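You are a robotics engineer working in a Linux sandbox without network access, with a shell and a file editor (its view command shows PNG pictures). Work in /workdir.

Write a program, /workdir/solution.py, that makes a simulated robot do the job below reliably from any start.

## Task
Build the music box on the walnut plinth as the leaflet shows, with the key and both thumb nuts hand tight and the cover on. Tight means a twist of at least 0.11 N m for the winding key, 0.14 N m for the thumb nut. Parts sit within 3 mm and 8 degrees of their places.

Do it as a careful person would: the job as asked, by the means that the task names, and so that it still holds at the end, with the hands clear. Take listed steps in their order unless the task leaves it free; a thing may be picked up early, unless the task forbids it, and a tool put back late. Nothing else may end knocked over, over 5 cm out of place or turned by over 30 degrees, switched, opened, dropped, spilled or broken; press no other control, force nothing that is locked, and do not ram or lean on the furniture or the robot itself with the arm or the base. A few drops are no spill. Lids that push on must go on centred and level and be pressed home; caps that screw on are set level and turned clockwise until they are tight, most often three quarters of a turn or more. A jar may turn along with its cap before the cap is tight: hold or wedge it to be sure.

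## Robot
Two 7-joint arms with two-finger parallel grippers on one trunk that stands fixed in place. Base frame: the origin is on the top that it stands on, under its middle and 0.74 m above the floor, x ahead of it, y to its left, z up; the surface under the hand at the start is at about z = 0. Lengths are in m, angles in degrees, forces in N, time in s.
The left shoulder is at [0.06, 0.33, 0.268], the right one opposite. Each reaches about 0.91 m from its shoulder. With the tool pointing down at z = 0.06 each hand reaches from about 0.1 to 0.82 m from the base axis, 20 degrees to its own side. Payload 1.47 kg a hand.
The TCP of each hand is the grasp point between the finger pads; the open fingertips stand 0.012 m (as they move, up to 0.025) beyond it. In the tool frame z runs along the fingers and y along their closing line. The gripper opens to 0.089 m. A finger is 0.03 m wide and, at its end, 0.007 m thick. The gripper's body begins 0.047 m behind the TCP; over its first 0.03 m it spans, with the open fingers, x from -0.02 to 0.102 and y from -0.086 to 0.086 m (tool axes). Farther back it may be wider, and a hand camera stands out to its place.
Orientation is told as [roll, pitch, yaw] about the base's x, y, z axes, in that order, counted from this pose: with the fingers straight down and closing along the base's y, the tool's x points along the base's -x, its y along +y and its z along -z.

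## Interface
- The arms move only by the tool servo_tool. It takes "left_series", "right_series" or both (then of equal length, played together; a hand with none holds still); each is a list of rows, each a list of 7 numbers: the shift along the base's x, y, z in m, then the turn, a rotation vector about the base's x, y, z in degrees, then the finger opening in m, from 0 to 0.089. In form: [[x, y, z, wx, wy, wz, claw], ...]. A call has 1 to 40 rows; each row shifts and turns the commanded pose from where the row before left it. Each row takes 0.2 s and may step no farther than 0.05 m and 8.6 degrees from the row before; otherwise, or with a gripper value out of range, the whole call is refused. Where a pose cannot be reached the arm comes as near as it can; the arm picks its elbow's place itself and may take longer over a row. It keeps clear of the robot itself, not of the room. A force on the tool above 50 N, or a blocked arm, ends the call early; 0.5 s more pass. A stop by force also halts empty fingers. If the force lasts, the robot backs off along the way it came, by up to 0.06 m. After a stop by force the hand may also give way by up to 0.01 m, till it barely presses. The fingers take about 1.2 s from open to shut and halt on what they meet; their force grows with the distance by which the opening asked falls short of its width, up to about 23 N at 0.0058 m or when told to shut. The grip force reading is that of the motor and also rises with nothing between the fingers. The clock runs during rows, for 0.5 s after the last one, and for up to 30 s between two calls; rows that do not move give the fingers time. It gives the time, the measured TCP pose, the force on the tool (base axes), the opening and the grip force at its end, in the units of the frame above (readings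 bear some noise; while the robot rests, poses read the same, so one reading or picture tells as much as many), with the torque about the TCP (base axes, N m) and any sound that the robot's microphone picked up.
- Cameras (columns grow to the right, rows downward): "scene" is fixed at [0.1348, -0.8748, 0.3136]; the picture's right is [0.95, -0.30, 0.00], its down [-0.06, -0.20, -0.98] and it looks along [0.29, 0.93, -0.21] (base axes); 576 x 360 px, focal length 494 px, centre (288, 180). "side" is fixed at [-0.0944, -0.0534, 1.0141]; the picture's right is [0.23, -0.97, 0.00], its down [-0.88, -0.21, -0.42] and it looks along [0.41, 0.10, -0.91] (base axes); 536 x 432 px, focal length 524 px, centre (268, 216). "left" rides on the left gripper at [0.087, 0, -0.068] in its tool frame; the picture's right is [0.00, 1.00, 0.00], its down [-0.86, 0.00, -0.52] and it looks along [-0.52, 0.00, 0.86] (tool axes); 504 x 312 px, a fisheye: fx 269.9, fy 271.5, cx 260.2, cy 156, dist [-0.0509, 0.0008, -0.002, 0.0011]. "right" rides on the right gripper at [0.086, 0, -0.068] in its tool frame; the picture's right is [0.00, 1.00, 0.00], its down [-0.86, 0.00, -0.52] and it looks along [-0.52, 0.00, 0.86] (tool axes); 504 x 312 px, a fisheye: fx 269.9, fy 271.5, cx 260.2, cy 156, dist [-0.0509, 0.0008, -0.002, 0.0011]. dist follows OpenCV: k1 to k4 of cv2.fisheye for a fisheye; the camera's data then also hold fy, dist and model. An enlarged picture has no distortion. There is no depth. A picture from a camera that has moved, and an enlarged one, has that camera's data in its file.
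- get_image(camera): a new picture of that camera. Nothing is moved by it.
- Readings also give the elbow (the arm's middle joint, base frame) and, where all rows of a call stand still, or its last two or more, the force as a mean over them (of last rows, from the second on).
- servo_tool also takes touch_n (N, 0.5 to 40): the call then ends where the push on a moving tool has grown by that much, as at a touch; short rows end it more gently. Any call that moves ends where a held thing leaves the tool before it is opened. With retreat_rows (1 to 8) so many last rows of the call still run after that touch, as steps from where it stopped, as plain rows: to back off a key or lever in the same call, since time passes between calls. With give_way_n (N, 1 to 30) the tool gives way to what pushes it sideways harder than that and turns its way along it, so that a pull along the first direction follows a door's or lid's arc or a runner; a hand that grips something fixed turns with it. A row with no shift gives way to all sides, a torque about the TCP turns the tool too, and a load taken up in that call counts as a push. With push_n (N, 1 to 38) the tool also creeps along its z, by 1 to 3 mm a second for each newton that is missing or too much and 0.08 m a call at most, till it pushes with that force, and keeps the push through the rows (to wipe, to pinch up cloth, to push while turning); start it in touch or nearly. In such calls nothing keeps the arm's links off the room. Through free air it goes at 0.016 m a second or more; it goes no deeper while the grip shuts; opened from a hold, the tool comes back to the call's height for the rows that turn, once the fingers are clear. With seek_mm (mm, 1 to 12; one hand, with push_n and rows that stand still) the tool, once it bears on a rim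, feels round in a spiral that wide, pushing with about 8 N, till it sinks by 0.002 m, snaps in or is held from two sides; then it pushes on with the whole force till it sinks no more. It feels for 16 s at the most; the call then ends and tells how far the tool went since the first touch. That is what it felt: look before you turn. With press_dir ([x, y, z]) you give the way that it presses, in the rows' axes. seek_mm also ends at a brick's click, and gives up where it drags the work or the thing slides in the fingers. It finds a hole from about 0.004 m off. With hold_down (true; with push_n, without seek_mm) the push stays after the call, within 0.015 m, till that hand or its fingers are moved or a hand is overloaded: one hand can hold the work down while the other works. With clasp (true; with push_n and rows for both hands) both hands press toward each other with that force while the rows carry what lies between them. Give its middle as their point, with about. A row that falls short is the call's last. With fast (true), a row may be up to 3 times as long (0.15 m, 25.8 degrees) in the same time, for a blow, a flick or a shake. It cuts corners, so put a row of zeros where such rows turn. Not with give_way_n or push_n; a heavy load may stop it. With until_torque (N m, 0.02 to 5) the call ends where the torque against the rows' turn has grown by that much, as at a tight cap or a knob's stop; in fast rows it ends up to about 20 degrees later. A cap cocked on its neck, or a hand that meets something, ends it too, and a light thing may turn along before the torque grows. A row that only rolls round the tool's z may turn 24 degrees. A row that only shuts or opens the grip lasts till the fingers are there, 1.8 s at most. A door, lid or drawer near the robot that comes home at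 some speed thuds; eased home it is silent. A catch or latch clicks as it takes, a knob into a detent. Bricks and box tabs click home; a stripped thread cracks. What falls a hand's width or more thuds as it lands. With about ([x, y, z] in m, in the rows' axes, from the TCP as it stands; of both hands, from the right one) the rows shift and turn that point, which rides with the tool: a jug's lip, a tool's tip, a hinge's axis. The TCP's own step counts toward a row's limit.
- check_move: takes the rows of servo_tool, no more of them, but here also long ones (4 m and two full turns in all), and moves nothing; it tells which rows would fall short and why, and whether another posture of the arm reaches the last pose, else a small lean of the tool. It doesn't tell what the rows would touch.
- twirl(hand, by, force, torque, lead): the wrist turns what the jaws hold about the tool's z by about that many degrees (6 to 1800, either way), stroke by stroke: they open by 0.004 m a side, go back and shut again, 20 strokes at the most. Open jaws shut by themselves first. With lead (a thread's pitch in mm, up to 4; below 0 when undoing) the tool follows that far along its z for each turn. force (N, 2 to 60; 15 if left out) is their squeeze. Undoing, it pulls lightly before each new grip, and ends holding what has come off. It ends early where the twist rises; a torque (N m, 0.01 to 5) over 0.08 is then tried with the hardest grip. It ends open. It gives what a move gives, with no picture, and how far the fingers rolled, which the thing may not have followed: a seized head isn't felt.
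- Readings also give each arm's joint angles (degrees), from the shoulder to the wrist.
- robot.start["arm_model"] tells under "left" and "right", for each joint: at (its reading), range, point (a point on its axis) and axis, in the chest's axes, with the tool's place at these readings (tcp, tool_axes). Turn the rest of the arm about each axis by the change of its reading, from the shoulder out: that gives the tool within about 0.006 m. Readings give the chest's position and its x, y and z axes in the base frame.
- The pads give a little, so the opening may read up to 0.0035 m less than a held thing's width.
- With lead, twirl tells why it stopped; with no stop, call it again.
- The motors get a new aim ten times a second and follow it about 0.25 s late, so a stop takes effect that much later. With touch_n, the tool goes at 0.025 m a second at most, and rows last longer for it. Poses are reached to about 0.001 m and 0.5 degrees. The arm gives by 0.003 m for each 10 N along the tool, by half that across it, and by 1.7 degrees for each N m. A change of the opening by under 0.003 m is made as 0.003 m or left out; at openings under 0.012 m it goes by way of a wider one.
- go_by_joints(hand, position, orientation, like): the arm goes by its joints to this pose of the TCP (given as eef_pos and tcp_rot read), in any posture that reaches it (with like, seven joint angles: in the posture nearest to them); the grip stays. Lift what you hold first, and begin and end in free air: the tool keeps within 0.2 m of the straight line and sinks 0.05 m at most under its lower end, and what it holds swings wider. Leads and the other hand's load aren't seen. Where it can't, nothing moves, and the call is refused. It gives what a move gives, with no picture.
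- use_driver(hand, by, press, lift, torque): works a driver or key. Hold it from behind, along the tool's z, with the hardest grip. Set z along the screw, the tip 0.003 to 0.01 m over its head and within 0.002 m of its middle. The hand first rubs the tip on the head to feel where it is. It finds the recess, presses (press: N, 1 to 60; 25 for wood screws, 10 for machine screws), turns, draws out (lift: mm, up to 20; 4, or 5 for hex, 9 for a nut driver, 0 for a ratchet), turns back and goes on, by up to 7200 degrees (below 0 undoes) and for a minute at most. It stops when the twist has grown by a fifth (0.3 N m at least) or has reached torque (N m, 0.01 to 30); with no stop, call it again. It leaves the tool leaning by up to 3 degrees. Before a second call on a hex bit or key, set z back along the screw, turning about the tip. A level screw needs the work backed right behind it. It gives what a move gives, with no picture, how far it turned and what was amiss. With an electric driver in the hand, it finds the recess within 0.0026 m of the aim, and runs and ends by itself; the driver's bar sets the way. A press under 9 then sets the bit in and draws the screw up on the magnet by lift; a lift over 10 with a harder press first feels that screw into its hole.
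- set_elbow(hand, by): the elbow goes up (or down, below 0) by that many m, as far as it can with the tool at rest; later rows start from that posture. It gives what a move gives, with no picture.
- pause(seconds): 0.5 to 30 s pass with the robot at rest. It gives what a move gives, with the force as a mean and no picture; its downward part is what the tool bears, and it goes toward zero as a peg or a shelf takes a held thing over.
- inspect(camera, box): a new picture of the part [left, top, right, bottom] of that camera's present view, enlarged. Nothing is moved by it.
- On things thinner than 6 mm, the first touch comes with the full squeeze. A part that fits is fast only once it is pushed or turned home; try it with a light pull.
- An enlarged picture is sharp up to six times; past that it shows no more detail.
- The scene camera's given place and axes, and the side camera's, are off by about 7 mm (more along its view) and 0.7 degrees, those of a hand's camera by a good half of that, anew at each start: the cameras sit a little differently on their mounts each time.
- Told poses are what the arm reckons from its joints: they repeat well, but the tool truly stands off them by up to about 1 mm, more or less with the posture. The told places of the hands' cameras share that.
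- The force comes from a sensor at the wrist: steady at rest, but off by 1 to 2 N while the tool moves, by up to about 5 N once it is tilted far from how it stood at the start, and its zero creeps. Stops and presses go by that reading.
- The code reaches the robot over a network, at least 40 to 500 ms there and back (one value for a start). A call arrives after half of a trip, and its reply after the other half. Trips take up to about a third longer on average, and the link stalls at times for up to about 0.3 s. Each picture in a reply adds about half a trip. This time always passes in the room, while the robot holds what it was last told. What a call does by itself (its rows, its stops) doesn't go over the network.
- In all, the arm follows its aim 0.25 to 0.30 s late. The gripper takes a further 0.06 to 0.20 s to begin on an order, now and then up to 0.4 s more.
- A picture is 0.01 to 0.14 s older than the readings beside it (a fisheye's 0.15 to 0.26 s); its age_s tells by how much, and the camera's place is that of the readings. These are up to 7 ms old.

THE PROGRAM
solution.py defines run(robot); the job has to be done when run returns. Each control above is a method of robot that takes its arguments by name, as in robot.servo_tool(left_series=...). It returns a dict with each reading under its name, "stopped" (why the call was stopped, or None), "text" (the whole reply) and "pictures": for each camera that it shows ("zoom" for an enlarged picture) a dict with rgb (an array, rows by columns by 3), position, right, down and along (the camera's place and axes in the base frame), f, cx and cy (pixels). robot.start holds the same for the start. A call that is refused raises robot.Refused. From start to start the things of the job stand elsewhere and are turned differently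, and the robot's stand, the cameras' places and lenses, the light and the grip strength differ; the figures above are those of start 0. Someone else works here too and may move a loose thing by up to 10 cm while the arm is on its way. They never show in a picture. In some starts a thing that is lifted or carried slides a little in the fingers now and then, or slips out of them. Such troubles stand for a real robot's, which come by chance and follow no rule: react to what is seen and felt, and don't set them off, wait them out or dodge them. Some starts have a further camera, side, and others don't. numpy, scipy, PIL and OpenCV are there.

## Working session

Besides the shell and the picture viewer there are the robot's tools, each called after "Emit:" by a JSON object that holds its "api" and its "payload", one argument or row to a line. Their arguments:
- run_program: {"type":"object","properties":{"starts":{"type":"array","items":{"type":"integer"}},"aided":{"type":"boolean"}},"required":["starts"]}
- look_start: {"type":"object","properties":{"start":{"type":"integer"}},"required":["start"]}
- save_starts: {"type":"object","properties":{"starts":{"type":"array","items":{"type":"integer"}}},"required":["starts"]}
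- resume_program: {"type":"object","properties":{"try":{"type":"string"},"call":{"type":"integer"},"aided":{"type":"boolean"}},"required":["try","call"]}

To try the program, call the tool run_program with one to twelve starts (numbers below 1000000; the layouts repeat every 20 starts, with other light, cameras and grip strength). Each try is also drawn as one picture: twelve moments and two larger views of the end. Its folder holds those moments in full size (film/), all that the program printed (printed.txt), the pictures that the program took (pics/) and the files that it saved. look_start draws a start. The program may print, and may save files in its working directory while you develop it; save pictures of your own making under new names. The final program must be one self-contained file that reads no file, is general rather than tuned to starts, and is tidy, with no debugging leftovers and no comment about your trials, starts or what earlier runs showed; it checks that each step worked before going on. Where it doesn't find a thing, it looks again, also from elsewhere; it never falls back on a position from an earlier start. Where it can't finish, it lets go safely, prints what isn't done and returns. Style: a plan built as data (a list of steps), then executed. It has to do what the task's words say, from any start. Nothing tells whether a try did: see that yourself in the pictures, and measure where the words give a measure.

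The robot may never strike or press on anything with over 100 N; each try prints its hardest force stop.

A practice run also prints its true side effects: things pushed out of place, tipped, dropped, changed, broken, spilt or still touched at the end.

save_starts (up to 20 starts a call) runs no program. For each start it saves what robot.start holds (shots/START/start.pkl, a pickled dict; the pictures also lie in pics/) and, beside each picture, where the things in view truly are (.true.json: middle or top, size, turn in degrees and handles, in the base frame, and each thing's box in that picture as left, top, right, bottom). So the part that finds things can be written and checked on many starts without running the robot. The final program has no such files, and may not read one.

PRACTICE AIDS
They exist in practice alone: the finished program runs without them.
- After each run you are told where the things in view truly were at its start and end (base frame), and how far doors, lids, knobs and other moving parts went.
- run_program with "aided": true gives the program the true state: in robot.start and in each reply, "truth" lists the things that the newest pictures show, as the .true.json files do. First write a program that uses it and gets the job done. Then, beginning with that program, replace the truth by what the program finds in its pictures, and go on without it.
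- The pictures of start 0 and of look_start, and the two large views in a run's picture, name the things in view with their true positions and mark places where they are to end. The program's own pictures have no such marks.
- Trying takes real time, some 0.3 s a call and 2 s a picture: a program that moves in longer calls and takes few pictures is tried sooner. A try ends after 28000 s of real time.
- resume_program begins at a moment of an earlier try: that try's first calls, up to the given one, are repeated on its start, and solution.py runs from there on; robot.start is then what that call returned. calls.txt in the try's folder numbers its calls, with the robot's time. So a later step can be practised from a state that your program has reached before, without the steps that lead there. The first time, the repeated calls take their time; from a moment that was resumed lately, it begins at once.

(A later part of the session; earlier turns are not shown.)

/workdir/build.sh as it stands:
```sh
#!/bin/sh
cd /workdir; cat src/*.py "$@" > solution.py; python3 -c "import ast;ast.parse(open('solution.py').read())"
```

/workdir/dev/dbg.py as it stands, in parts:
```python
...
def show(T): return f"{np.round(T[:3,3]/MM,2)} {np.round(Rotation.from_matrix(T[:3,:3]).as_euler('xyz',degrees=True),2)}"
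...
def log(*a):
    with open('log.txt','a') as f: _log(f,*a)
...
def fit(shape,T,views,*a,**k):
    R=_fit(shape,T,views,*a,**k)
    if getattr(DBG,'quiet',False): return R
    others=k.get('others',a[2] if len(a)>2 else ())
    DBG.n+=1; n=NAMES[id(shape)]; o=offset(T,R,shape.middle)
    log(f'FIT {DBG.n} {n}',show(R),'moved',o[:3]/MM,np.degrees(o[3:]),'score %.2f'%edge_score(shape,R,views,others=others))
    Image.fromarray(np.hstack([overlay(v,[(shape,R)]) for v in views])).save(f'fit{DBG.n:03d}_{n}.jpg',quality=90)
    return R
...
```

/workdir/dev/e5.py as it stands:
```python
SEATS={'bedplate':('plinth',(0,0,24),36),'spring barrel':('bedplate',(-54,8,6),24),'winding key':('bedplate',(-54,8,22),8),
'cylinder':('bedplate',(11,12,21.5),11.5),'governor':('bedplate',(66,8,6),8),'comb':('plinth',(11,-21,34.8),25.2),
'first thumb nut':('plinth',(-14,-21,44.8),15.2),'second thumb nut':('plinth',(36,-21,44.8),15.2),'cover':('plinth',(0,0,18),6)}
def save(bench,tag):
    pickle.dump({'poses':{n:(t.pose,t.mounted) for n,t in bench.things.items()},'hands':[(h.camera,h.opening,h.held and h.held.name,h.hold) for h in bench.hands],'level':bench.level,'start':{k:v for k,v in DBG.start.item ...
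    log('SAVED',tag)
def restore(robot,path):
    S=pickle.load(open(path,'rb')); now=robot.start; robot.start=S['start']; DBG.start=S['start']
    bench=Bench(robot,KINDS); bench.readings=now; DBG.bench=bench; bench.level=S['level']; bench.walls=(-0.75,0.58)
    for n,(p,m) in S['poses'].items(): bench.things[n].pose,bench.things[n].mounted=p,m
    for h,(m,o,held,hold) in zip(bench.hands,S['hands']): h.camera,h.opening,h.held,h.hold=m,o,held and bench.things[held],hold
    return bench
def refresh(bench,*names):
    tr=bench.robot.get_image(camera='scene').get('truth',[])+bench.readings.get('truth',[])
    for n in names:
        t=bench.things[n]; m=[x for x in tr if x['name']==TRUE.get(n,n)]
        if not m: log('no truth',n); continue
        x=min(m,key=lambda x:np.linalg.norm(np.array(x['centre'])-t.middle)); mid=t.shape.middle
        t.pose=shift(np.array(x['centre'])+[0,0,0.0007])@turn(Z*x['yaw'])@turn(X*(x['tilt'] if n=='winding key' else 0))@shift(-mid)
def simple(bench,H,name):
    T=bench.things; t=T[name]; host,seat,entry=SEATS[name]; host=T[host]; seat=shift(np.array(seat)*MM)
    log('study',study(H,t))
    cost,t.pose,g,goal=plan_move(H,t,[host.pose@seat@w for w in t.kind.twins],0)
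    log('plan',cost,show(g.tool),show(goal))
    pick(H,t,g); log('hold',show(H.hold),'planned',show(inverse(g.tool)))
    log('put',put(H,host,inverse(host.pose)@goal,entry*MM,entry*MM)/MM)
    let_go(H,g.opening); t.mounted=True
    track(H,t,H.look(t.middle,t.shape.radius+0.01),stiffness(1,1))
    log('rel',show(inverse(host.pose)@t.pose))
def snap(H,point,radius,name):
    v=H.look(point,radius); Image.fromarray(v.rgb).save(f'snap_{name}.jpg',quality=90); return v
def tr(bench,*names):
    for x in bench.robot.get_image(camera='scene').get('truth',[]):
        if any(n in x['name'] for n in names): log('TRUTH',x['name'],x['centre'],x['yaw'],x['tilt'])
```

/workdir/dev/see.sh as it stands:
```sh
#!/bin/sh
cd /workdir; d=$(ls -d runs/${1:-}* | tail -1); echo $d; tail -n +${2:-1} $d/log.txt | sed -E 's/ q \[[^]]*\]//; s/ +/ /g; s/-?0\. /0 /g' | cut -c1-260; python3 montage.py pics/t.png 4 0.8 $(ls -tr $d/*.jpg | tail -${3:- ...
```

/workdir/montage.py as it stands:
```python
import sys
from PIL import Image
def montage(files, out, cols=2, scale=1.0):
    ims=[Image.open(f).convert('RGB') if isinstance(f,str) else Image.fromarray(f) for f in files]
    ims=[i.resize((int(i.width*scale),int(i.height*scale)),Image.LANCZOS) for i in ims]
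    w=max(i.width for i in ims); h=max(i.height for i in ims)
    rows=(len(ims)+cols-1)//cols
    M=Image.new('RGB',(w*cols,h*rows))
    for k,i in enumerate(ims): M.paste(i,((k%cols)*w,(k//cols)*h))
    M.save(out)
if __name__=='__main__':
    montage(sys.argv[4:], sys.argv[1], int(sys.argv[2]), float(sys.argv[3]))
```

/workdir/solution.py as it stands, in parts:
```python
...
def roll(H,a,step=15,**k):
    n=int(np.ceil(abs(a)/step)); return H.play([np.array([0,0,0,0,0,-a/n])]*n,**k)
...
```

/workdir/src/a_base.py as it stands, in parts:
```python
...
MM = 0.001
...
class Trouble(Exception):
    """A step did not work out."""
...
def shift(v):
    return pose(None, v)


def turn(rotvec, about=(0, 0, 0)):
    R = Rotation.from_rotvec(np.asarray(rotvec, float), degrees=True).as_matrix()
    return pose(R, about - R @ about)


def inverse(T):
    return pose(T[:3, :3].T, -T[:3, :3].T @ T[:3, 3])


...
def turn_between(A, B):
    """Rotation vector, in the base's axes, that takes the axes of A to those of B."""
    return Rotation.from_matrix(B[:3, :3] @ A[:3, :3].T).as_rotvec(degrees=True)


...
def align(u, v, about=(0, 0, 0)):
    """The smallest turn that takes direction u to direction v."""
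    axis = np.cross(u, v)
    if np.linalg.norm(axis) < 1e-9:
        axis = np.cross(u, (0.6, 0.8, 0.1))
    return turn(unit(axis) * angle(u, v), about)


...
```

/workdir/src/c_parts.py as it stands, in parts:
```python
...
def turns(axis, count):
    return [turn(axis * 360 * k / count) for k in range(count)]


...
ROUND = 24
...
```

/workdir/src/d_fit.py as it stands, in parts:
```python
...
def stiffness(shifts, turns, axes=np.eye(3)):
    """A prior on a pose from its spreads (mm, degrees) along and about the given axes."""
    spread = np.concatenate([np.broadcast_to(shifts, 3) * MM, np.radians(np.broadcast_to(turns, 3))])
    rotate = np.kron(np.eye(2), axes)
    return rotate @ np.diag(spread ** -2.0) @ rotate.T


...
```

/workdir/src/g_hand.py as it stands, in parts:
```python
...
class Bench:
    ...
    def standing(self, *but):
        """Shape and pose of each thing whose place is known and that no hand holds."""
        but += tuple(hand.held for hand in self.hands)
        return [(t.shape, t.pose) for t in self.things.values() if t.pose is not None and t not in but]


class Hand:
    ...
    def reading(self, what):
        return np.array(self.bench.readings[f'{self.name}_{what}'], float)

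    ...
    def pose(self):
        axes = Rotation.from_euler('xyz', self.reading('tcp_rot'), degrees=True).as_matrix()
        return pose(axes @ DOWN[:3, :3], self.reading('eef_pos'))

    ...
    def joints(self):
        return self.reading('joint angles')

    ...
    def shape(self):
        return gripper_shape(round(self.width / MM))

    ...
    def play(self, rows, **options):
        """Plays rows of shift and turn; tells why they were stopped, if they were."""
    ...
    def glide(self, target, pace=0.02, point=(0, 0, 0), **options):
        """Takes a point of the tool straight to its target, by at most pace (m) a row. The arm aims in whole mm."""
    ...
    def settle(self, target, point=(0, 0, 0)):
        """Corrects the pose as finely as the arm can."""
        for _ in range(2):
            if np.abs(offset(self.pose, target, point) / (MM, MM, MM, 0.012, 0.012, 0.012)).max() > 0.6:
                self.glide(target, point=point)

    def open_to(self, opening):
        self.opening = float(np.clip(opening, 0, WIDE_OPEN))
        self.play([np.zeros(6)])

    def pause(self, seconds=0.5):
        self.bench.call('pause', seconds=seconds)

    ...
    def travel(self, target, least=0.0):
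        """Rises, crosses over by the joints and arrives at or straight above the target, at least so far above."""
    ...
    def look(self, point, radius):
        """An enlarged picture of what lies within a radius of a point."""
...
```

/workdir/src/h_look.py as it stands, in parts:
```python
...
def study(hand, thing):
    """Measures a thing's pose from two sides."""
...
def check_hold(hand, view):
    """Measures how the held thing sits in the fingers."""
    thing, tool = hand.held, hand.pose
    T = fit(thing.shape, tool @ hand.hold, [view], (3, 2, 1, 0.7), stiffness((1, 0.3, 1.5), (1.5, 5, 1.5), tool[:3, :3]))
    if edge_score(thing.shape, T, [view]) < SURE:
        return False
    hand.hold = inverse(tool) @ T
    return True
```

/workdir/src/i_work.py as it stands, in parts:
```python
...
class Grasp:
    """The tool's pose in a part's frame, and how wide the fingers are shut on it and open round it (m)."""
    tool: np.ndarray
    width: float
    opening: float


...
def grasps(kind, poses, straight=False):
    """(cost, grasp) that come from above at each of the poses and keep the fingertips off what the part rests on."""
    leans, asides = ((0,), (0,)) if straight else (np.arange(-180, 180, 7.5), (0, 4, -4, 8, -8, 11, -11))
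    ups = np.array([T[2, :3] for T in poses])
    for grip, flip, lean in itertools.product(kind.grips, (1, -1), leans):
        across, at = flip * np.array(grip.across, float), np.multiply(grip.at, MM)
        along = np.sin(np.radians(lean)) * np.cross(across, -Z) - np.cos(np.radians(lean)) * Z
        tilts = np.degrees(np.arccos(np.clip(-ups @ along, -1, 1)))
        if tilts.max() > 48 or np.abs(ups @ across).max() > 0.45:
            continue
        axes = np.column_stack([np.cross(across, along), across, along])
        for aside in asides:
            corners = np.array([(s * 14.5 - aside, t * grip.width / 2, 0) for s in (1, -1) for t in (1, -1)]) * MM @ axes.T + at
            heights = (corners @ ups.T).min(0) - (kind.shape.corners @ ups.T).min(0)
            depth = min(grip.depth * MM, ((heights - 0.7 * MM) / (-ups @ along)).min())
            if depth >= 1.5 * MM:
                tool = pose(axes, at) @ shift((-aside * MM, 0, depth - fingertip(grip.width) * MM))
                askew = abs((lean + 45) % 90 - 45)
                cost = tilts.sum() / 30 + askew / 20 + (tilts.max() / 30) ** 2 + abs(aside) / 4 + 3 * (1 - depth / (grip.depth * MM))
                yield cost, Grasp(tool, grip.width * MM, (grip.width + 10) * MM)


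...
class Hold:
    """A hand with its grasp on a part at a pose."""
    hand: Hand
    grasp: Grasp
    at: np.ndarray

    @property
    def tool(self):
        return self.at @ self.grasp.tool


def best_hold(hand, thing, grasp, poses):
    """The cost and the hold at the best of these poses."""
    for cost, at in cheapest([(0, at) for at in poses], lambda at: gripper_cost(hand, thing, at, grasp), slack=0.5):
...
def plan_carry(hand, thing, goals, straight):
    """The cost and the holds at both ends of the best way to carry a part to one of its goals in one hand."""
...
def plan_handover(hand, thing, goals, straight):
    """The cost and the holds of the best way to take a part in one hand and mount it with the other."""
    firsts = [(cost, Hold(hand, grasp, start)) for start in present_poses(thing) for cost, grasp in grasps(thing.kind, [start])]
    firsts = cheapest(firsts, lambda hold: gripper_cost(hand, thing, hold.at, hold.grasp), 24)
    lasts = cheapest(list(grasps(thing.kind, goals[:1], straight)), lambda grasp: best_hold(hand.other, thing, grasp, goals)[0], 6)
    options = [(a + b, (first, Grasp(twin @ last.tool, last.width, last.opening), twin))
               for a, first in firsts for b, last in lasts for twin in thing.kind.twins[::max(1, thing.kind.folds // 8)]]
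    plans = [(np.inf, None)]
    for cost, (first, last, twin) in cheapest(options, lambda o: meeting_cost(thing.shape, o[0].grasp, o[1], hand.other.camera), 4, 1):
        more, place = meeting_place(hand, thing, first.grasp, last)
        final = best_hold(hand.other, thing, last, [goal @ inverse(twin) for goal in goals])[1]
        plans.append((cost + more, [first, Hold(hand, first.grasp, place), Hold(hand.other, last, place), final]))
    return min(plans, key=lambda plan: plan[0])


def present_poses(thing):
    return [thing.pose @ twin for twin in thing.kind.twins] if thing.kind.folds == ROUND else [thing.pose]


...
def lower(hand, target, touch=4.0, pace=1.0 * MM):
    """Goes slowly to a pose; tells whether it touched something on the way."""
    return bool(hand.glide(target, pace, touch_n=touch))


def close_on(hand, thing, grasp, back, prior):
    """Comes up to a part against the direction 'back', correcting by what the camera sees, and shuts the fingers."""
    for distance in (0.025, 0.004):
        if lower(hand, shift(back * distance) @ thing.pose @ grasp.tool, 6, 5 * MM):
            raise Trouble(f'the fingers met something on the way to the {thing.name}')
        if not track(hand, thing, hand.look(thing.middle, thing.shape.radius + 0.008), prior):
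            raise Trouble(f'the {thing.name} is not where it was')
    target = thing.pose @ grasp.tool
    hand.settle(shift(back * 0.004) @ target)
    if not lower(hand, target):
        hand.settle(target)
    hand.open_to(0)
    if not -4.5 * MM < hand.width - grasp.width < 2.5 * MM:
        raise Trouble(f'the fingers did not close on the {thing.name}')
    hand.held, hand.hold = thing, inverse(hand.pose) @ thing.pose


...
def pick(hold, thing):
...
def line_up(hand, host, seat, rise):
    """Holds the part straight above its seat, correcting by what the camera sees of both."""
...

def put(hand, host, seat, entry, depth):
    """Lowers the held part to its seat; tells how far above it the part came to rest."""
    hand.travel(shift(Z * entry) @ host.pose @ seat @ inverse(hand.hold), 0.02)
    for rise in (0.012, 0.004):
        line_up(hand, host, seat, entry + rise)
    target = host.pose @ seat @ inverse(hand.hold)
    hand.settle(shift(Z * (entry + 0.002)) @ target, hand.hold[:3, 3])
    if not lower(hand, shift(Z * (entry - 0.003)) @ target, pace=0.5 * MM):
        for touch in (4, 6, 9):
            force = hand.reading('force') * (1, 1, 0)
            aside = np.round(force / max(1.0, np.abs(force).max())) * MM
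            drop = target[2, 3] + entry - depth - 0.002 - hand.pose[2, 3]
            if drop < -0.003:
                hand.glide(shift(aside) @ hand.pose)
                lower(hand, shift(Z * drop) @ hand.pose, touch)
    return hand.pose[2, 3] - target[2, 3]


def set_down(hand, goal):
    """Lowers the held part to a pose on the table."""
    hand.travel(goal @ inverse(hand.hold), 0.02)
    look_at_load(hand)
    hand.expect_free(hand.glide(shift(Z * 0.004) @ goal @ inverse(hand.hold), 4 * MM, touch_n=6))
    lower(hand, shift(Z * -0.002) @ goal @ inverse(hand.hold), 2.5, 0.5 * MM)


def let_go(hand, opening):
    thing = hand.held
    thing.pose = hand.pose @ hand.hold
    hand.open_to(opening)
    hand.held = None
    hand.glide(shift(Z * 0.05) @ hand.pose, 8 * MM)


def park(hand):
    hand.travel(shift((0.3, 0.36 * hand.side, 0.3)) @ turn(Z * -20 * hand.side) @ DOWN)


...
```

View /workdir/runs/023_start15/film.png

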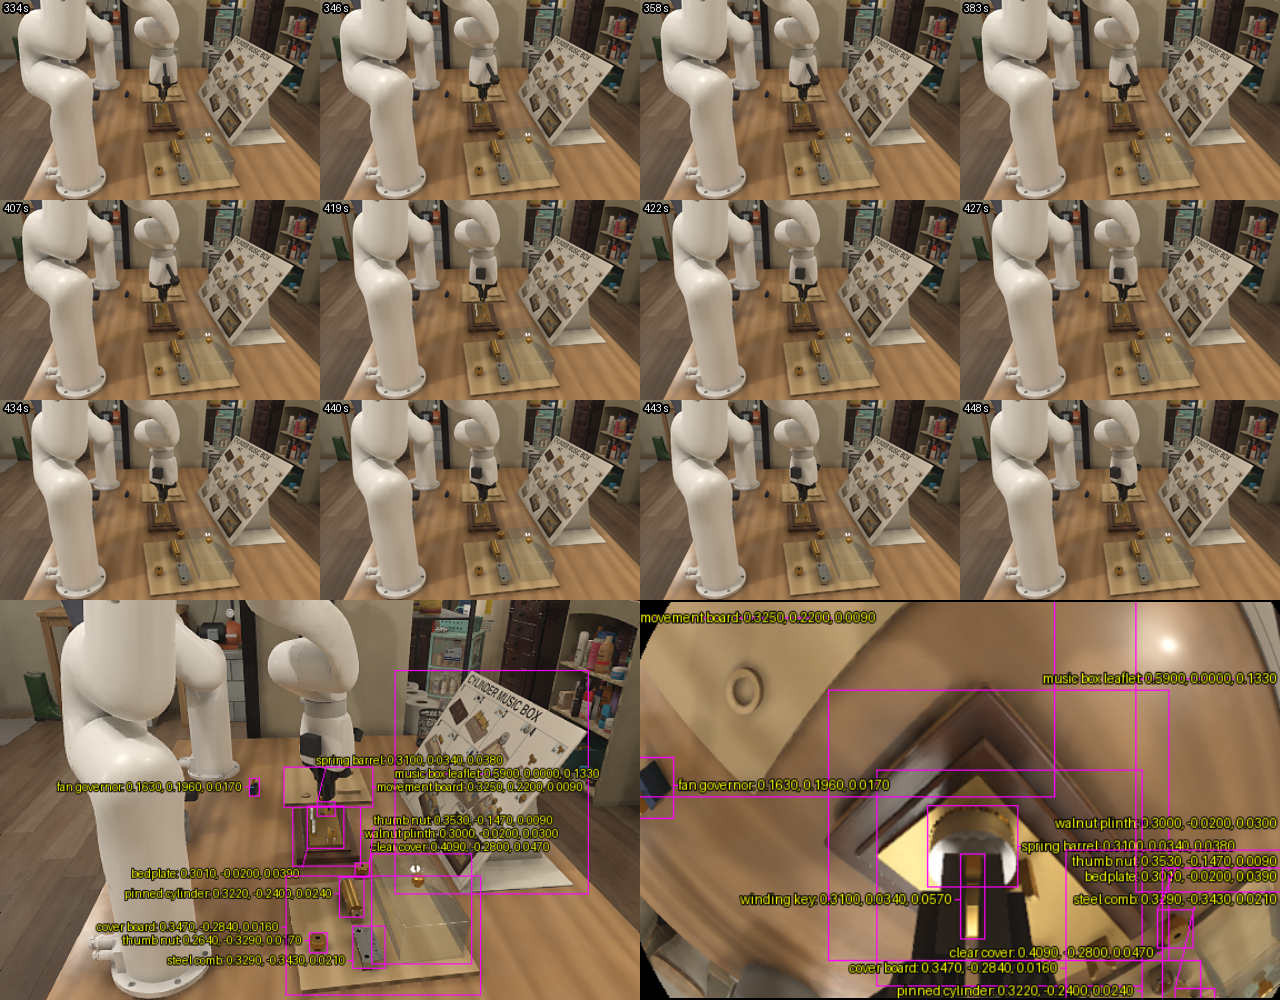

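```bash
cd /workdir && python3 - <<'E'
import re
p='src/i_work.py'; s=open(p).read()
s=s.replace('''    """The tool's pose in a part's frame, and how wide the fingers are shut on it and open round it (m)."""
    tool: np.ndarray
    width: float
    opening: float
''','''    """The tool's pose in a part's frame, how wide the fingers are shut on it and open round it (m), and the pads' pose."""
    tool: np.ndarray
    width: float
    opening: float
    pads: np.ndarray

    def turned(self, twin):
        return Grasp(twin @ self.tool, self.width, self.opening, twin @ self.pads)

    def squeezed(self, hold):
        """A part's pose in the tool once the pads have squared and centred it."""
        pads = hold @ self.pads
        return shift(Y * -pads[1, 3]) @ align(pads[:3, 1], Y, pads[:3, 3]) @ hold
''')
s=s.replace("Grasp(tool, grip.width * MM, (grip.width + 10) * MM)","Grasp(tool, grip.width * MM, (grip.width + 10) * MM, pose(axes, at))")
s=s.replace("Grasp(twin @ last.tool, last.width, last.opening)","last.turned(twin)")
s=s.replace("hand.held, hand.hold = thing, inverse(hand.pose) @ thing.pose","hand.held, hand.hold = thing, grasp.squeezed(inverse(hand.pose) @ thing.pose)")
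s=s.replace('''    return [thing.pose @ twin for twin in thing.kind.twins] if thing.kind.folds == ROUND else [thing.pose]
''','''    """The poses that a thing may be said to have; one of a round thing's has its y axis level."""
    kind, up = thing.kind, thing.pose[2, :3]
    if kind.folds != ROUND:
        return [thing.pose]
    spin = np.degrees(np.arctan2(-up[1], up @ np.cross(kind.axis, Y)))
    return [thing.pose @ turn(kind.axis * spin) @ twin for twin in kind.twins]
''')
a=s.index("def put("); b=s.index("def set_down(")
s=s[:a]+'''def put(hand, host, seat, entry, stop):
    """Lowers the held part from where it first meets the others (entry) to where it stops, both above its seat."""
    for attempt in range(3):
        for rise in (0.012, 0.004)[attempt > 0:]:
            line_up(hand, host, seat, entry + rise)
        target = host.pose @ seat @ inverse(hand.hold)
        hand.settle(shift(Z * (entry + 0.002)) @ target, hand.hold[:3, 3])
        for touch in (4, 4, 6, 9):
            touched = lower(hand, shift(Z * (target[2, 3] + stop - 0.003 - hand.pose[2, 3])) @ hand.pose, touch, 0.6 * MM)
            if not touched or hand.pose[2, 3] - target[2, 3] < stop + 1.5 * MM:
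                return
            force = hand.reading('force') * (1, 1, 0)
            hand.glide(shift(np.round(force / max(1.0, np.abs(force).max())) * MM) @ hand.pose)
        hand.glide(shift(Z * (target[2, 3] + entry + 0.004 - hand.pose[2, 3])) @ hand.pose, 2 * MM)
    raise Trouble(f'the {hand.held.name} does not go home')


def screw(hand, host, seat, opening, twist):
    """Turns the held part clockwise, half a turn at a stroke, until it resists with this twist (N m)."""
    for stroke in range(14):
        height = hand.pose[2, 3]
        unloaded = hand.reading('wrist_torque')[2]
        if hand.roll(np.clip(100 - hand.wound, 30, 190), push_n=3, until_torque=0.12):
            for _ in range(8):
                hand.roll(6)
                hand.pause()
                log('twist', hand.reading('wrist_torque')[2] - unloaded)
                if abs(hand.reading('wrist_torque')[2] - unloaded) > twist:
                    return
        upright = align(hand.pose[:3, 2], -Z, hand.pose[:3, 3]) @ hand.pose
        upright[2, 3] = height - 0.4 * MM
        hand.open_to(opening)
        hand.glide(upright)
        hand.roll(-180, 20)
        hand.open_to(0)
    raise Trouble(f'the {hand.held.name} does not get tight')


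'''+s[b:]
open(p,'w').write(s)
p='src/g_hand.py'; s=open(p).read()
s=s.replace('''    def open_to(self, opening):''','''    def roll(self, degrees, step=15, **options):
        """Turns the downward tool clockwise as seen from above."""
        count = int(np.ceil(abs(degrees) / step))
        return self.play([(0, 0, 0, 0, 0, -degrees / count)] * count, **options) if count else None

    def open_to(self, opening):''')
s=s.replace('''    @property
    def width(self):''','''    @property
    def wound(self):
        """The angle of the last joint, counted clockwise as seen from behind the tool."""
        return self.joints[6] * np.sign(self.chain.axes[6] @ self.chain.tool[:3, 2])

    @property
    def width(self):''')
open(p,'w').write(s)
p='src/h_look.py'; s=open(p).read()
s=s.replace("stiffness((1, 0.3, 1.5), (1.5, 5, 1.5), tool[:3, :3])","stiffness((1, 0.15, 1.5), (0.3, 4, 0.3), tool[:3, :3])")
open(p,'w').write(s)
p='dev/e5.py'; s=open(p).read()
a=s.index("def simple("); b=s.index("def snap(")
s=s[:a]+'''def simple(bench,H,name,tight=0):
    T=bench.things; t=T[name]; host,seat,entry=SEATS[name]; host=T[host]; seat=shift(np.array(seat)*MM); entry*=MM
    log('study',study(H,t))
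    seats=[seat@w for w in (turns(Z,24) if tight else t.kind.twins)]
    cost,(first,last)=plan_carry(H,t,[host.pose@s for s in seats],bool(tight)); g=first.grasp
    log('plan',cost,show(g.tool),show(last.at))
    pick(first,t); log('hold',show(H.hold),'planned',show(inverse(g.tool)))
    save(bench,'picked_'+name.split()[0])
    seat=inverse(host.pose)@last.at
    H.travel(shift(Z*(entry+(0.04 if name=='cover' else 0)))@last.at@inverse(H.hold),0.02)
    if tight:
        H.roll(-90-H.wound,20); seat=min(seats,key=lambda s:np.linalg.norm(turn_between(host.pose@s,H.pose@H.hold)))
    put(H,host,seat,entry,0.003 if tight else 0); log('put',show(inverse(host.pose)@H.pose@H.hold))
    save(bench,'put_'+name.split()[0])
    if tight: screw(H,host,seat,g.opening,tight)
    let_go(H,g.opening); t.mounted=True
    v=H.look(t.middle,t.shape.radius+0.01)
    t.pose=fit(t.shape,t.pose,[v],(2,1,.7),stiffness(1,1),bench.standing(t))
    log('rel',show(inverse(host.pose)@t.pose)); t.pose=host.pose@seat
    save(bench,'done_'+name.split()[0])
'''+s[b:]
open(p,'w').write(s)
E
cat > dev/r1.py <<'E'
def run(robot):
    bench=restore(robot,'/workdir/runs/023_start15/state_snug.pkl'); L,R=bench.hands; T=bench.things
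    t=T['winding key']; let_go(R,0.015); t.mounted=True
    v=R.look(t.middle,0.03); t.pose=fit(t.shape,t.pose,[v],(3,2,1,.7),stiffness(2,3),bench.standing(t)); log(show(inverse(T['bedplate'].pose)@t.pose))
    log(study(R,T['plinth']),study(R,T['bedplate']),show(inverse(T['plinth'].pose)@T['bedplate'].pose))
    for n in 'cylinder','governor','comb','first thumb nut','second thumb nut','cover': refresh(bench,n)
    simple(bench,R,'cylinder'); park(R); tr(bench,'cyl','plinth','bedp')
    refresh(bench,'governor'); simple(bench,L,'governor'); park(L); tr(bench,'gov','plinth','bedp')
    refresh(bench,'comb'); simple(bench,R,'comb'); tr(bench,'comb','plinth','bedp')
E
./build.sh dev/dbg.py dev/e5.py dev/r1.py
```

```text
(no output)
```

Emit:
{"api": "resume_program", "payload": {
  "try": "023_start15",
  "call": 286,
  "aided": true
}}

```text
start 15: the program ran to its end; ended at 680 s after 146 calls; force stops 0; side effects: none; picture: runs/024_start15/film.png
truly, at the start (base frame, m): walnut plinth middle [0.3, -0.02, 0.03], turned -90.0 degrees; bedplate middle [0.373, 0.22, 0.032], turned -90.0 degrees; spring barrel middle [0.301, 0.199, 0.016], turned -13.0 degrees; pinned cylinder middle [0.322, -0.24, 0.024], turned -87.0 degrees; fan governor middle [0.163, 0.196, 0.017], turned -13.0 degrees; steel comb middle [0.329, -0.343, 0.021], turned -87.0 degrees; clear cover middle [0.409, -0.28, 0.047], turned -87.0 degrees; winding key middle [0.39, 0.093, 0.005], turned -15.0 degrees; thumb nut middle [0.353, -0.147, 0.009], turned 67.0 degrees; thumb nut middle [0.264, -0.329, 0.017], turned -87.0 degrees; movement board middle [0.325, 0.22, 0.009], turned -90.0 degrees; music box leaflet middle [0.59, 0.0, 0.133], turned -88.0 degrees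; cover board middle [0.347, -0.284, 0.016], turned -87.0 degrees; pen pot middle [0.65, 0.48, 0.049], turned -70.0 degrees
truly, at the end (base frame, m): walnut plinth middle [0.3, -0.02, 0.03], turned -90.0 degrees; bedplate middle [0.301, -0.02, 0.039], turned -91.0 degrees; spring barrel middle [0.31, 0.034, 0.038], turned -29.0 degrees; pinned cylinder middle [0.312, -0.031, 0.046], turned -91.0 degrees; fan governor middle [0.307, -0.086, 0.047], turned -90.0 degrees; steel comb middle [0.287, -0.031, 0.04], turned -90.0 degrees; clear cover middle [0.409, -0.28, 0.047], turned -87.0 degrees; winding key middle [0.31, 0.034, 0.057], turned 47.0 degrees; thumb nut middle [0.353, -0.147, 0.009], turned 67.0 degrees; thumb nut middle [0.264, -0.329, 0.017], turned -87.0 degrees; movement board middle [0.325, 0.22, 0.009], turned -90.0 degrees; cover board middle [0.347, -0.284, 0.016], turned -87.0 degrees; music box leaflet middle [0.59, 0.0, 0.133], turned -88.0 degrees
```

```bash
cd /workdir && sh dev/see.sh 024 1 0 2>/dev/null | grep -v -E 'go_by|\] servo . [0-9]+ \[[^]]*\] ->' | cut -c1-200; python3 montage.py pics/t.png 4 0.8 $(ls runs/024*/fit*.jpg | sed -n '7,10p;11p;17,21p;27,31p')
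```

```text
runs/024_start15
[ 4 453.1 176] FIT 1 key [308.75 34.41 45.97] [ 0.08 -0.83 -132.71] moved [-0.48 -0.8 1.68] [-0.26 0.91 1.15] score 0.79
[ 4 453.1 176] [-54.84 9.15 22.6 ] [ 0.28 -0.66 -43.27]
[ 10 462.5 184] FIT 2 plinth [299.29 -19.9 -1.05] [ -0.38 0.01 -89.73] moved [-0.57 0.61 -0.45] [-0.01 0.11 -0.29] score 0.58
[ 16 471.9 192] FIT 3 bedplate [299.99 -20.04 23.17] [ 0.14 -0.06 -91.04] moved [-0.15 0.5 -0.22] [-0.07 -0.41 -1.6 ] score 0.61
[ 16 471.9 192] True True [ 0.14 0.54 24.23] [ 0.52 -0.06 -1.31]
[ 22 484.6 204] FIT 4 cylinder [ 321.88 -239.83 22.93] [ -2.64 0.38 -86.12] moved [-0.12 0.17 -1.77] [0.22 2.66 0.89] score 0.62
[ 22 484.6 204] study True
[ 22 484.6 208] plan 4.222762843291244 [ 0 0 17.] [180 0 180.] [311.74 -31.23 44.71] [ 0.14 -0.06 -91.04]
[ 25 495.0 214] servo r 5 [ 1. -1. -15. 0 0 0.] {'touch_n': 6} -> [ 318.4 -240.6 64.1] [14.9, 0.2, -86.0] F [-0.3, -0.5, 0.1] Tz 0.04 w 31.9 room 68 
[ 27 496.3 216] FIT 5 cylinder [ 321.91 -239.73 23.1 ] [ 15.01 -0.2 -86.22] moved [0.04 0.1 0.16] [-0.58 -0.05 -0.1 ] score 0.58
[ 28 499.0 217] servo r 6 [ -1. 1. -21. 0 0 0.] {'touch_n': 6} -> [ 316.9 -239.9 43.2] [14.9, 0.2, -86.0] F [-0.1, -0.3, 0.3] Tz 0.03 w 31.9 room 72 
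[ 30 500.4 219] FIT 6 cylinder [ 321.87 -239.91 23.18] [ 14.99 -0.31 -86.37] moved [-0.04 -0.18 0.08] [-0.11 0.01 -0.15] score 0.49
[ 32 503.9 221] servo r 5 [ 0 -1. -3. 0 0 0.] {'touch_n': 4.0} -> [ 318.4 -240.9 39.8] [15.3, -0.3, -86.5] F [-0.3, -0.1, -0.1] Tz 0.02 w 31.9 room 75 
[ 38 511.1 230] FIT 7 cylinder [ 321.61 -239.93 43.37] [ 15.3 -0.32 -86.62] moved [-0.09 0.06 0 ] [-0.04 0 -0.12] score 0.45
[ 38 511.1 230] hold [ 0.69 -0.09 17.21] [-180 0.05 -179.89] planned [ 0 0 17.] [180 0 180.]
[ 38 511.1 230] SAVED picked_cylinder
[ 41 519.7 239] servo r 6 [ -1. 1. -19. 0 0 0.] {'touch_n': 6} -> [310.9 -30.7 85.7] [0.1, 0.1, -90.9] F [-0.3, -0.9, -0.8] Tz 0.01 w 21.6 room 135 
[ 45 523.0 244] FIT 8 cylinder [310.93 -29.89 68.64] [ 0.1 0.11 -90.98] moved [-0.02 0.09 0.15] [ 0.06 0 0.03] score 0.45
[ 45 523.0 244] FIT 9 bedplate [299.51 -19.72 23.26] [ 0.13 -0.04 -91.02] moved [-0.48 0.32 0.09] [0.01 0.01 0.02] score 0.78
[ 46 525.3 247] servo r 4 [ 0 -1. -8. 0 0 0.] {'touch_n': 6} -> [310.5 -32. 77.2] [0.1, 0.0, -90.9] F [-0.1, -0.5, -0.7] Tz 0.01 w 21.6 room 128 
[ 50 528.6 252] FIT 10 cylinder [310.51 -30.93 60.42] [ 0.1 0.22 -90.97] moved [-0.02 0.06 0.08] [ 0.11 0 0.01] score 0.45
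[ 50 528.6 252] FIT 11 bedplate [299.2 -19.74 23.31] [ 0.12 -0.04 -90.99] moved [-0.31 -0.02 0.05] [0 0.01 0.02] score 0.79
[ 52 536.3 261] servo r 28 [ 0 0 -16. 0 0 0.] {'touch_n': 4} -> [311.1 -31.6 62.3] [0.1, 0.0, -90.9] F [-0.5, -0.2, 0.4] Tz 0.0 w 21.6 room 113 stopped in row 25 (right hand): the force on the tool ch
[ 52 536.3 261] put [10.83 12.05 21.97] [-0.02 0.16 0.02]
[ 52 536.3 261] SAVED put_cylinder
[ 56 541.7 267] FIT 12 cylinder [311.16 -30.88 45.39] [ 0.17 -0.11 -91.01] moved [ 0.15 -0.12 0.07] [-0.23 -0.07 -0.04] score 0.60
[ 56 541.7 267] rel [10.95 12.2 22.04] [ 0.05 -0.07 -0.02]
[ 56 541.7 267] SAVED done_cylinder
[ 57 547.1 272] TRUTH walnut plinth [0.3, -0.02, 0.03] -90.0 0
[ 57 547.1 272] TRUTH bedplate [0.301, -0.02, 0.039] -91.0 0
[ 57 547.1 272] TRUTH pinned cylinder [0.312, -0.031, 0.046] -91.0 22
[ 63 558.9 284] FIT 13 governor [162.82 195.94 0.03] [ 0.14 0.15 -13.37] moved [-0.15 -0.11 -0.67] [ 0.17 0.12 -0.37] score 0.73
[ 63 558.9 284] study True
[ 63 558.9 286] plan 4.989531648524395 [ 6.83 0 29.5 ] [180 22.5 0 ] [306.04 -85.86 29.38] [ 0.12 -0.04 -90.99]
[ 66 566.7 291] servo l 5 [ 0 0 -19. 0 0 0.] {'touch_n': 6} -> [169.2 194.1 54.4] [-0.2, -22.7, 166.6] F [-0.3, -0.4, 0.1] Tz -0.04 w 36.1 room 73 
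[ 68 568.0 293] FIT 14 governor [162.7 195.86 -0.07] [ 0.07 0.18 -13.37] moved [-0.1 -0.06 -0.1 ] [-0.06 0.04 0.01] score 0.80
[ 69 570.7 294] servo l 6 [ 0 0 -21. 0 0 0.] {'touch_n': 6} -> [169.8 194.2 33.1] [-0.2, -22.7, 166.6] F [-0.2, -0.3, 0.3] Tz -0.04 w 36.1 room 76 
[ 71 572.0 296] FIT 15 governor [162.71 195.97 -0.25] [ 0 0.43 -13.37] moved [ 0.08 0.11 -0.18] [-0.01 0.26 0 ] score 0.75
[ 72 574.5 298] servo l 5 [ 0 0 -4. 0 0 0.] {'touch_n': 4.0} -> [169.1 194.2 29.5] [-0.1, -22.7, 166.6] F [-0.2, -0.2, 0.0] Tz -0.04 w 36.1 room 76 
[ 76 579.5 304] FIT 16 governor [162.86 196.05 19.81] [ 0.08 0.39 -13.44] moved [-0.19 0.06 0.16] [-0.02 -0.04 0 ] score 0.76
[ 76 579.5 304] hold [ 5.11 -0.02 29.94] [179.99 22.31 0 ] planned [ 4.97 0 29.86] [180 22.5 0 ]
[ 76 579.5 304] SAVED picked_governor
[ 79 585.5 312] servo l 3 [ 0 0 -8. 0 0 0.] {'touch_n': 6} -> [305.8 -92.9 79. ] [-0.2, -22.4, 89.2] F [-0.1, -0.5, -0.1] Tz -0.01 w 26.0 room 46 
[ 83 588.8 317] FIT 17 governor [306.04 -85.53 47.88] [ 0.17 1.29 -90.87] moved [ 0.02 0.03 -1.4 ] [ 1.2 -0.01 0 ] score 0.78
[ 83 588.8 317] FIT 18 bedplate [299.86 -19.77 23.34] [ 0.12 -0.04 -90.79] moved [ 0.66 -0.03 0.03] [0 0 0.2] score 0.65
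[ 84 590.9 319] servo l 3 [ 1. 0 -6. -1.34 0.07 0.08] {'touch_n': 6} -> [306.9 -92.7 72.9] [0.0, -20.9, 89.1] F [-0.1, -0.3, 0.0] Tz -0.01 w 26.0 room 54 
[ 88 594.1 324] FIT 19 governor [307.13 -86.49 41.65] [ -0.02 -0.21 -90.9 ] moved [ 0.01 0.05 -0.16] [-0.01 0 0 ] score 0.79
[ 88 594.1 324] FIT 20 bedplate [299.76 -19.84 23.37] [ 0.11 -0.05 -91.02] moved [-0.1 -0.06 0.03] [-0.01 0.01 -0.22] score 0.67
[ 91 602.1 337] servo l 23 [ 0 0 -13. 0 0 0.] {'touch_n': 4} -> [306.3 -92.3 61.2] [0.0, -20.9, 89.1] F [0.1, -0.5, 0.4] Tz -0.03 w 26.0 room 58 stopped in row 22 (left hand): the force on the tool ch
[ 91 602.1 337] put [66.03 7.86 6.41] [-0.13 -0.16 0.11]
[ 91 602.1 337] SAVED put_governor
[ 95 607.4 343] FIT 21 governor [306.26 -86.08 29.58] [ 0.01 -0.03 -90.89] moved [-0.18 -0.15 -0.27] [ 0.18 -0.03 0.01] score 0.73
[ 95 607.4 343] rel [66.13 7.69 6.14] [-0.1 0.02 0.12]
[ 95 607.4 343] SAVED done_governor
[ 96 612.6 346] TRUTH walnut plinth [0.3, -0.02, 0.03] -90.0 0
[ 96 612.6 346] TRUTH bedplate [0.301, -0.02, 0.039] -91.0 0
[ 96 612.6 346] TRUTH fan governor [0.307, -0.087, 0.047] -91.0 0
[ 102 622.8 356] FIT 22 comb [ 321.9 -343.13 14.75] [ -0.08 -0.1 -86.26] moved [-0.15 0.33 -1.96] [-0.11 0.07 0.74] score 0.63
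[ 102 622.8 356] study True
[ 102 622.8 356] plan 1.8899846420374986 [ 0 0 19.9] [180 0 90.] [278.35 -30.81 34.09] [ -0.4 0.02 -89.7 ]
[ 105 629.0 360] servo r 4 [ 0 0 -15. 0 0 0.] {'touch_n': 6} -> [ 322.1 -342.5 59.5] [0.1, -0.1, -176.3] F [-0.4, -0.8, 0.0] Tz 0.01 w 80.1 room 90 
[ 107 630.4 362] FIT 23 comb [ 321.64 -342.51 14.9 ] [ -0.14 -0.02 -86.3 ] moved [-0.26 0.61 0.15] [ 0.08 0.07 -0.04] score 0.72
[ 108 633.1 363] servo r 6 [ -1. 0 -21. 0 0 0.] {'touch_n': 6} -> [ 320.9 -343.5 38.7] [0.1, 0.0, -176.3] F [0.0, -1.1, 0.1] Tz 0.01 w 80.1 room 81 
[ 110 634.5 365] FIT 24 comb [ 321.5 -342.56 15.01] [ -0.16 0.05 -86.32] moved [-0.14 -0.06 0.1 ] [ 0.06 0.03 -0.03] score 0.59
[ 112 638.1 367] servo r 5 [ 0 0 -4. 0 0 0.] {'touch_n': 4.0} -> [ 321.8 -342.1 35.2] [0.1, 0.0, -176.3] F [-0.2, -0.8, -0.1] Tz 0.02 w 80.1 room 77 
[ 116 643.7 374] FIT 25 comb [ 321.08 -342.42 33.99] [ -0.35 -0.04 -86.25] moved [0.42 0.07 0.06] [0.05 0.19 0.05] score 0.72
[ 116 643.7 374] hold [-0.39 -0.04 20.31] [179.75 -0.06 89.95] planned [ 0 0 19.9] [180 0 90.]
[ 116 643.7 374] SAVED picked_comb
[ 119 651.4 382] servo r 9 [ 0 -1. -29. 0 0 0.] {'touch_n': 6} -> [278.7 -31.1 91.6] [0.2, -0.3, -179.8] F [0.3, -1.0, -0.9] Tz 0.01 w 70.0 room 147 
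[ 123 654.6 388] FIT 26 comb [278.2 -31.12 71.4 ] [ -0.4 -0.13 -89.74] moved [0.09 0.02 0.03] [ 0.01 -0.14 0.01] score 0.71
[ 123 654.6 388] FIT 27 plinth [299.27 -19.78 -0.87] [ -0.33 0.01 -89.7 ] moved [ 0.18 -0.08 -0.02] [-0.01 -0.08 0 ] score 0.58
[ 124 656.8 390] servo r 3 [ 0 0 -8. 0 0 0.] {'touch_n': 6} -> [278.5 -31.4 83.5] [0.3, -0.3, -179.8] F [0.0, -1.1, -0.7] Tz 0.01 w 70.0 room 139 
[ 128 660.0 395] FIT 28 comb [278.16 -31.3 63.46] [ -0.35 -0.12 -89.73] moved [0.05 0.01 0.06] [ 0.01 -0.06 0 ] score 0.68
[ 128 660.0 395] FIT 29 plinth [299.28 -19.68 -0.89] [ -0.25 0.02 -89.61] moved [-0.03 0.09 -0.01] [ 0.01 -0.07 0.09] score 0.55
[ 130 670.6 407] servo r 40 [ 0 0 -24. 0 0 0.] {'touch_n': 4} -> [278.6 -31.3 57.1] [0.2, -0.3, -179.8] F [-0.1, -0.9, -0.7] Tz 0.01 w 70.0 room 113 
[ 131 673.6 412] servo r 11 [ 0 0 -6. 0 0 0.] {'touch_n': 4} -> [278.8 -31.2 54.6] [0.2, -0.3, -179.8] F [-0.5, -1.6, 0.4] Tz 0.02 w 70.0 room 110 stopped in row 10 (right hand): the force on the tool
[ 131 673.6 412] put [ 11.36 -21.05 35.16] [-0.09 -0.14 -0.12]
[ 131 673.6 412] SAVED put_comb
[ 135 679.0 417] FIT 30 comb [278.85 -31.07 34.25] [ -0.38 0.01 -89.78] moved [ 0.4 0.11 -0.11] [ 0.13 0.03 -0.05] score 0.79
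[ 135 679.0 417] rel [ 11.24 -20.66 35.05] [-0.12 -0.01 -0.17]
[ 135 679.0 417] SAVED done_comb
[ 135 679.0 417] TRUTH walnut plinth [0.3, -0.02, 0.03] -90.0 0
[ 135 679.0 417] TRUTH bedplate [0.301, -0.02, 0.039] -91.0 0
[ 135 679.0 417] TRUTH steel comb [0.287, -0.031, 0.04] -90.0 0
```

View /workdir/pics/t.png

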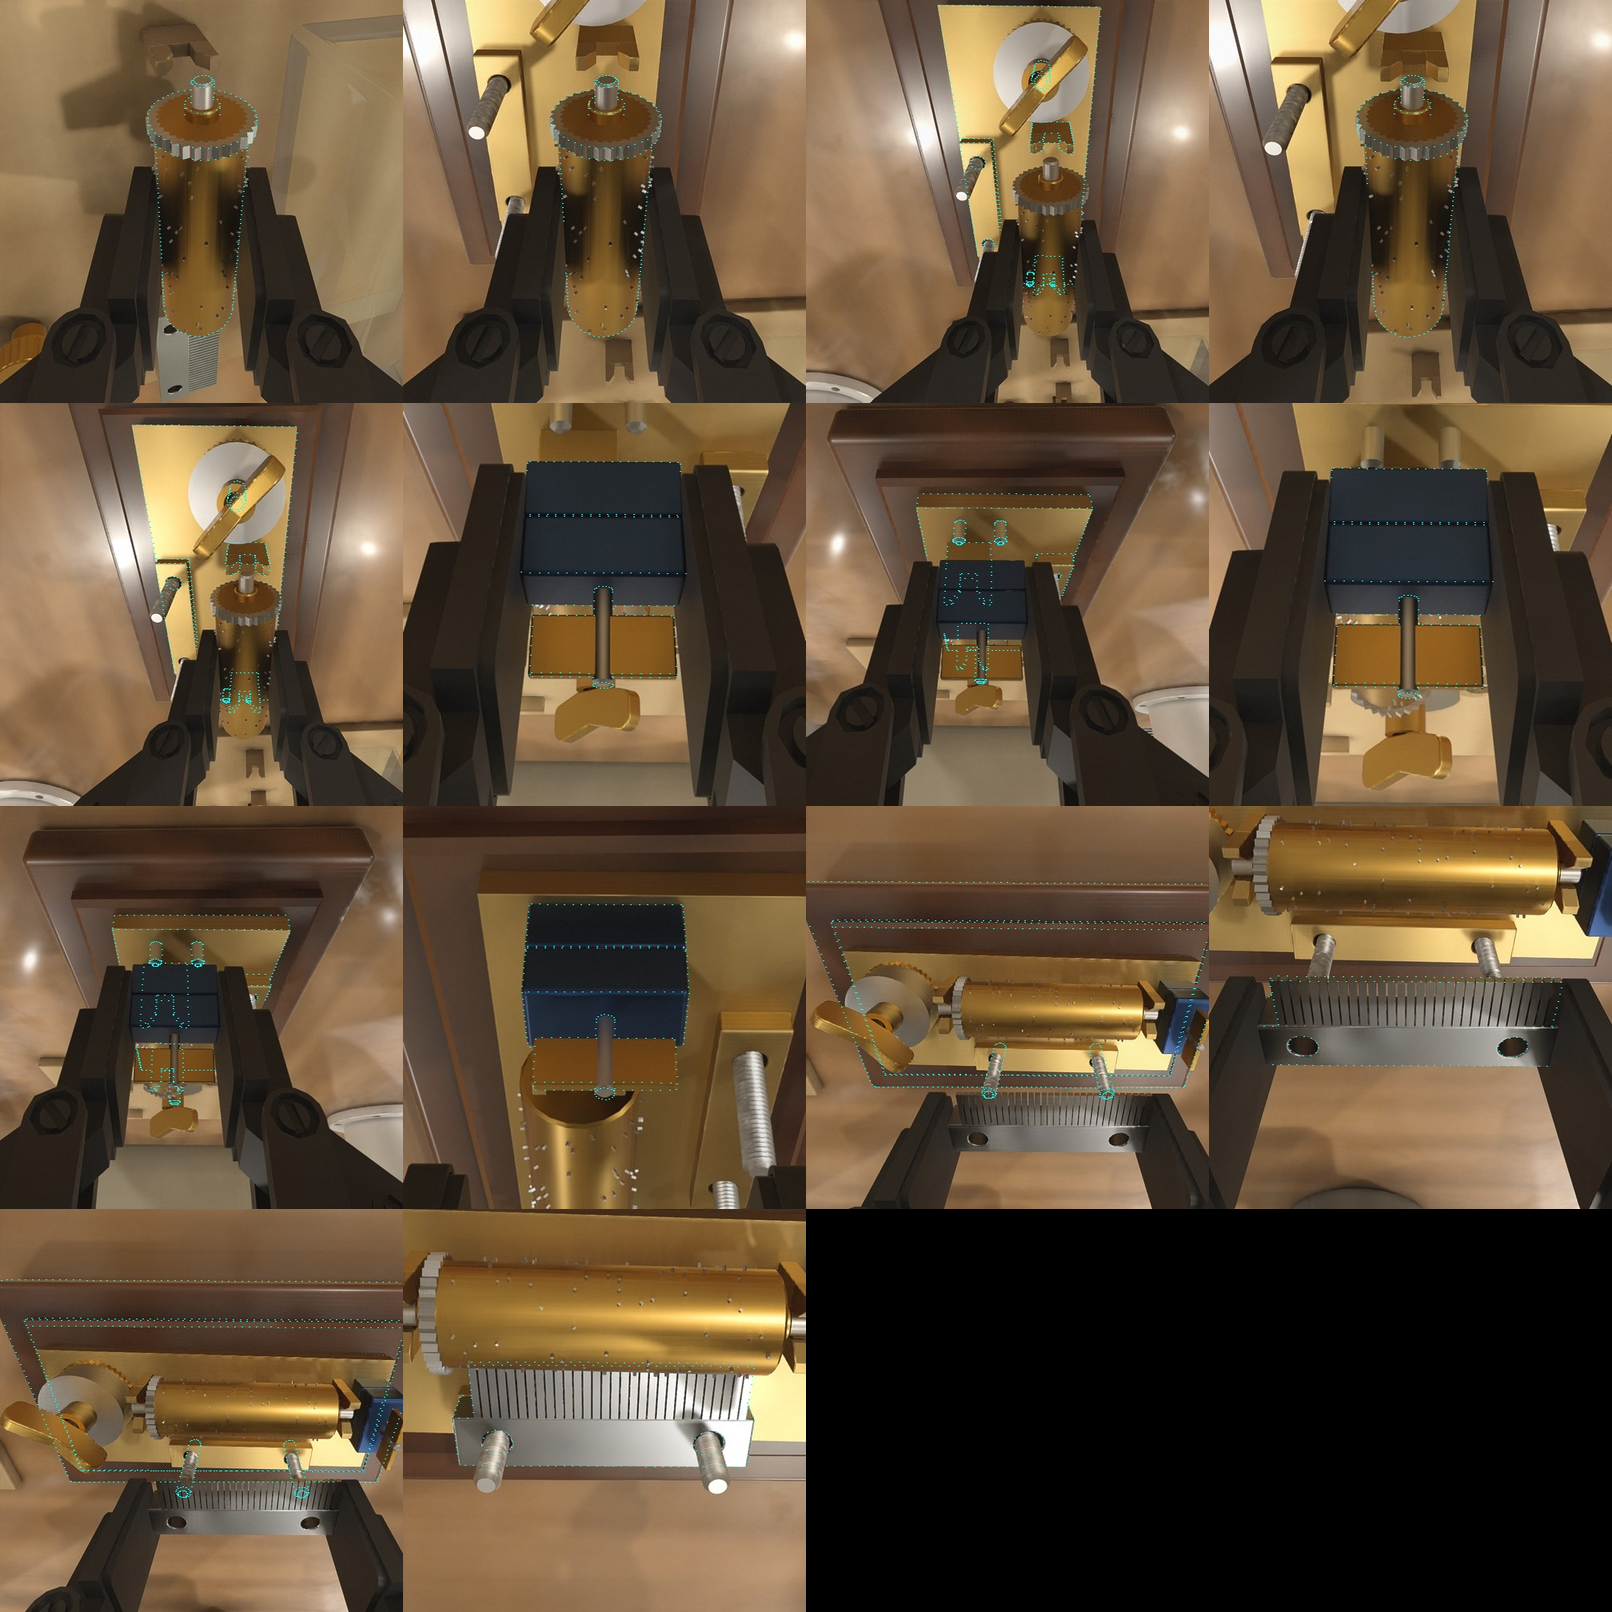

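```bash
cd /workdir && tail -1 runs/024*/calls.txt; cat > dev/r1.py <<'E'
def run(robot):
    bench=restore(robot,'/workdir/runs/024_start15/state_done_comb.pkl'); L,R=bench.hands; T=bench.things
    for n in 'first thumb nut','second thumb nut':
        refresh(bench,n); simple(bench,R,n,0.22); tr(bench,'nut','plinth')
    refresh(bench,'cover'); simple(bench,R,'cover'); tr(bench,'cover','plinth'); park(R)
E
./build.sh dev/dbg.py dev/e5.py dev/r1.py
```

```text
432 679.9 s get_image
```

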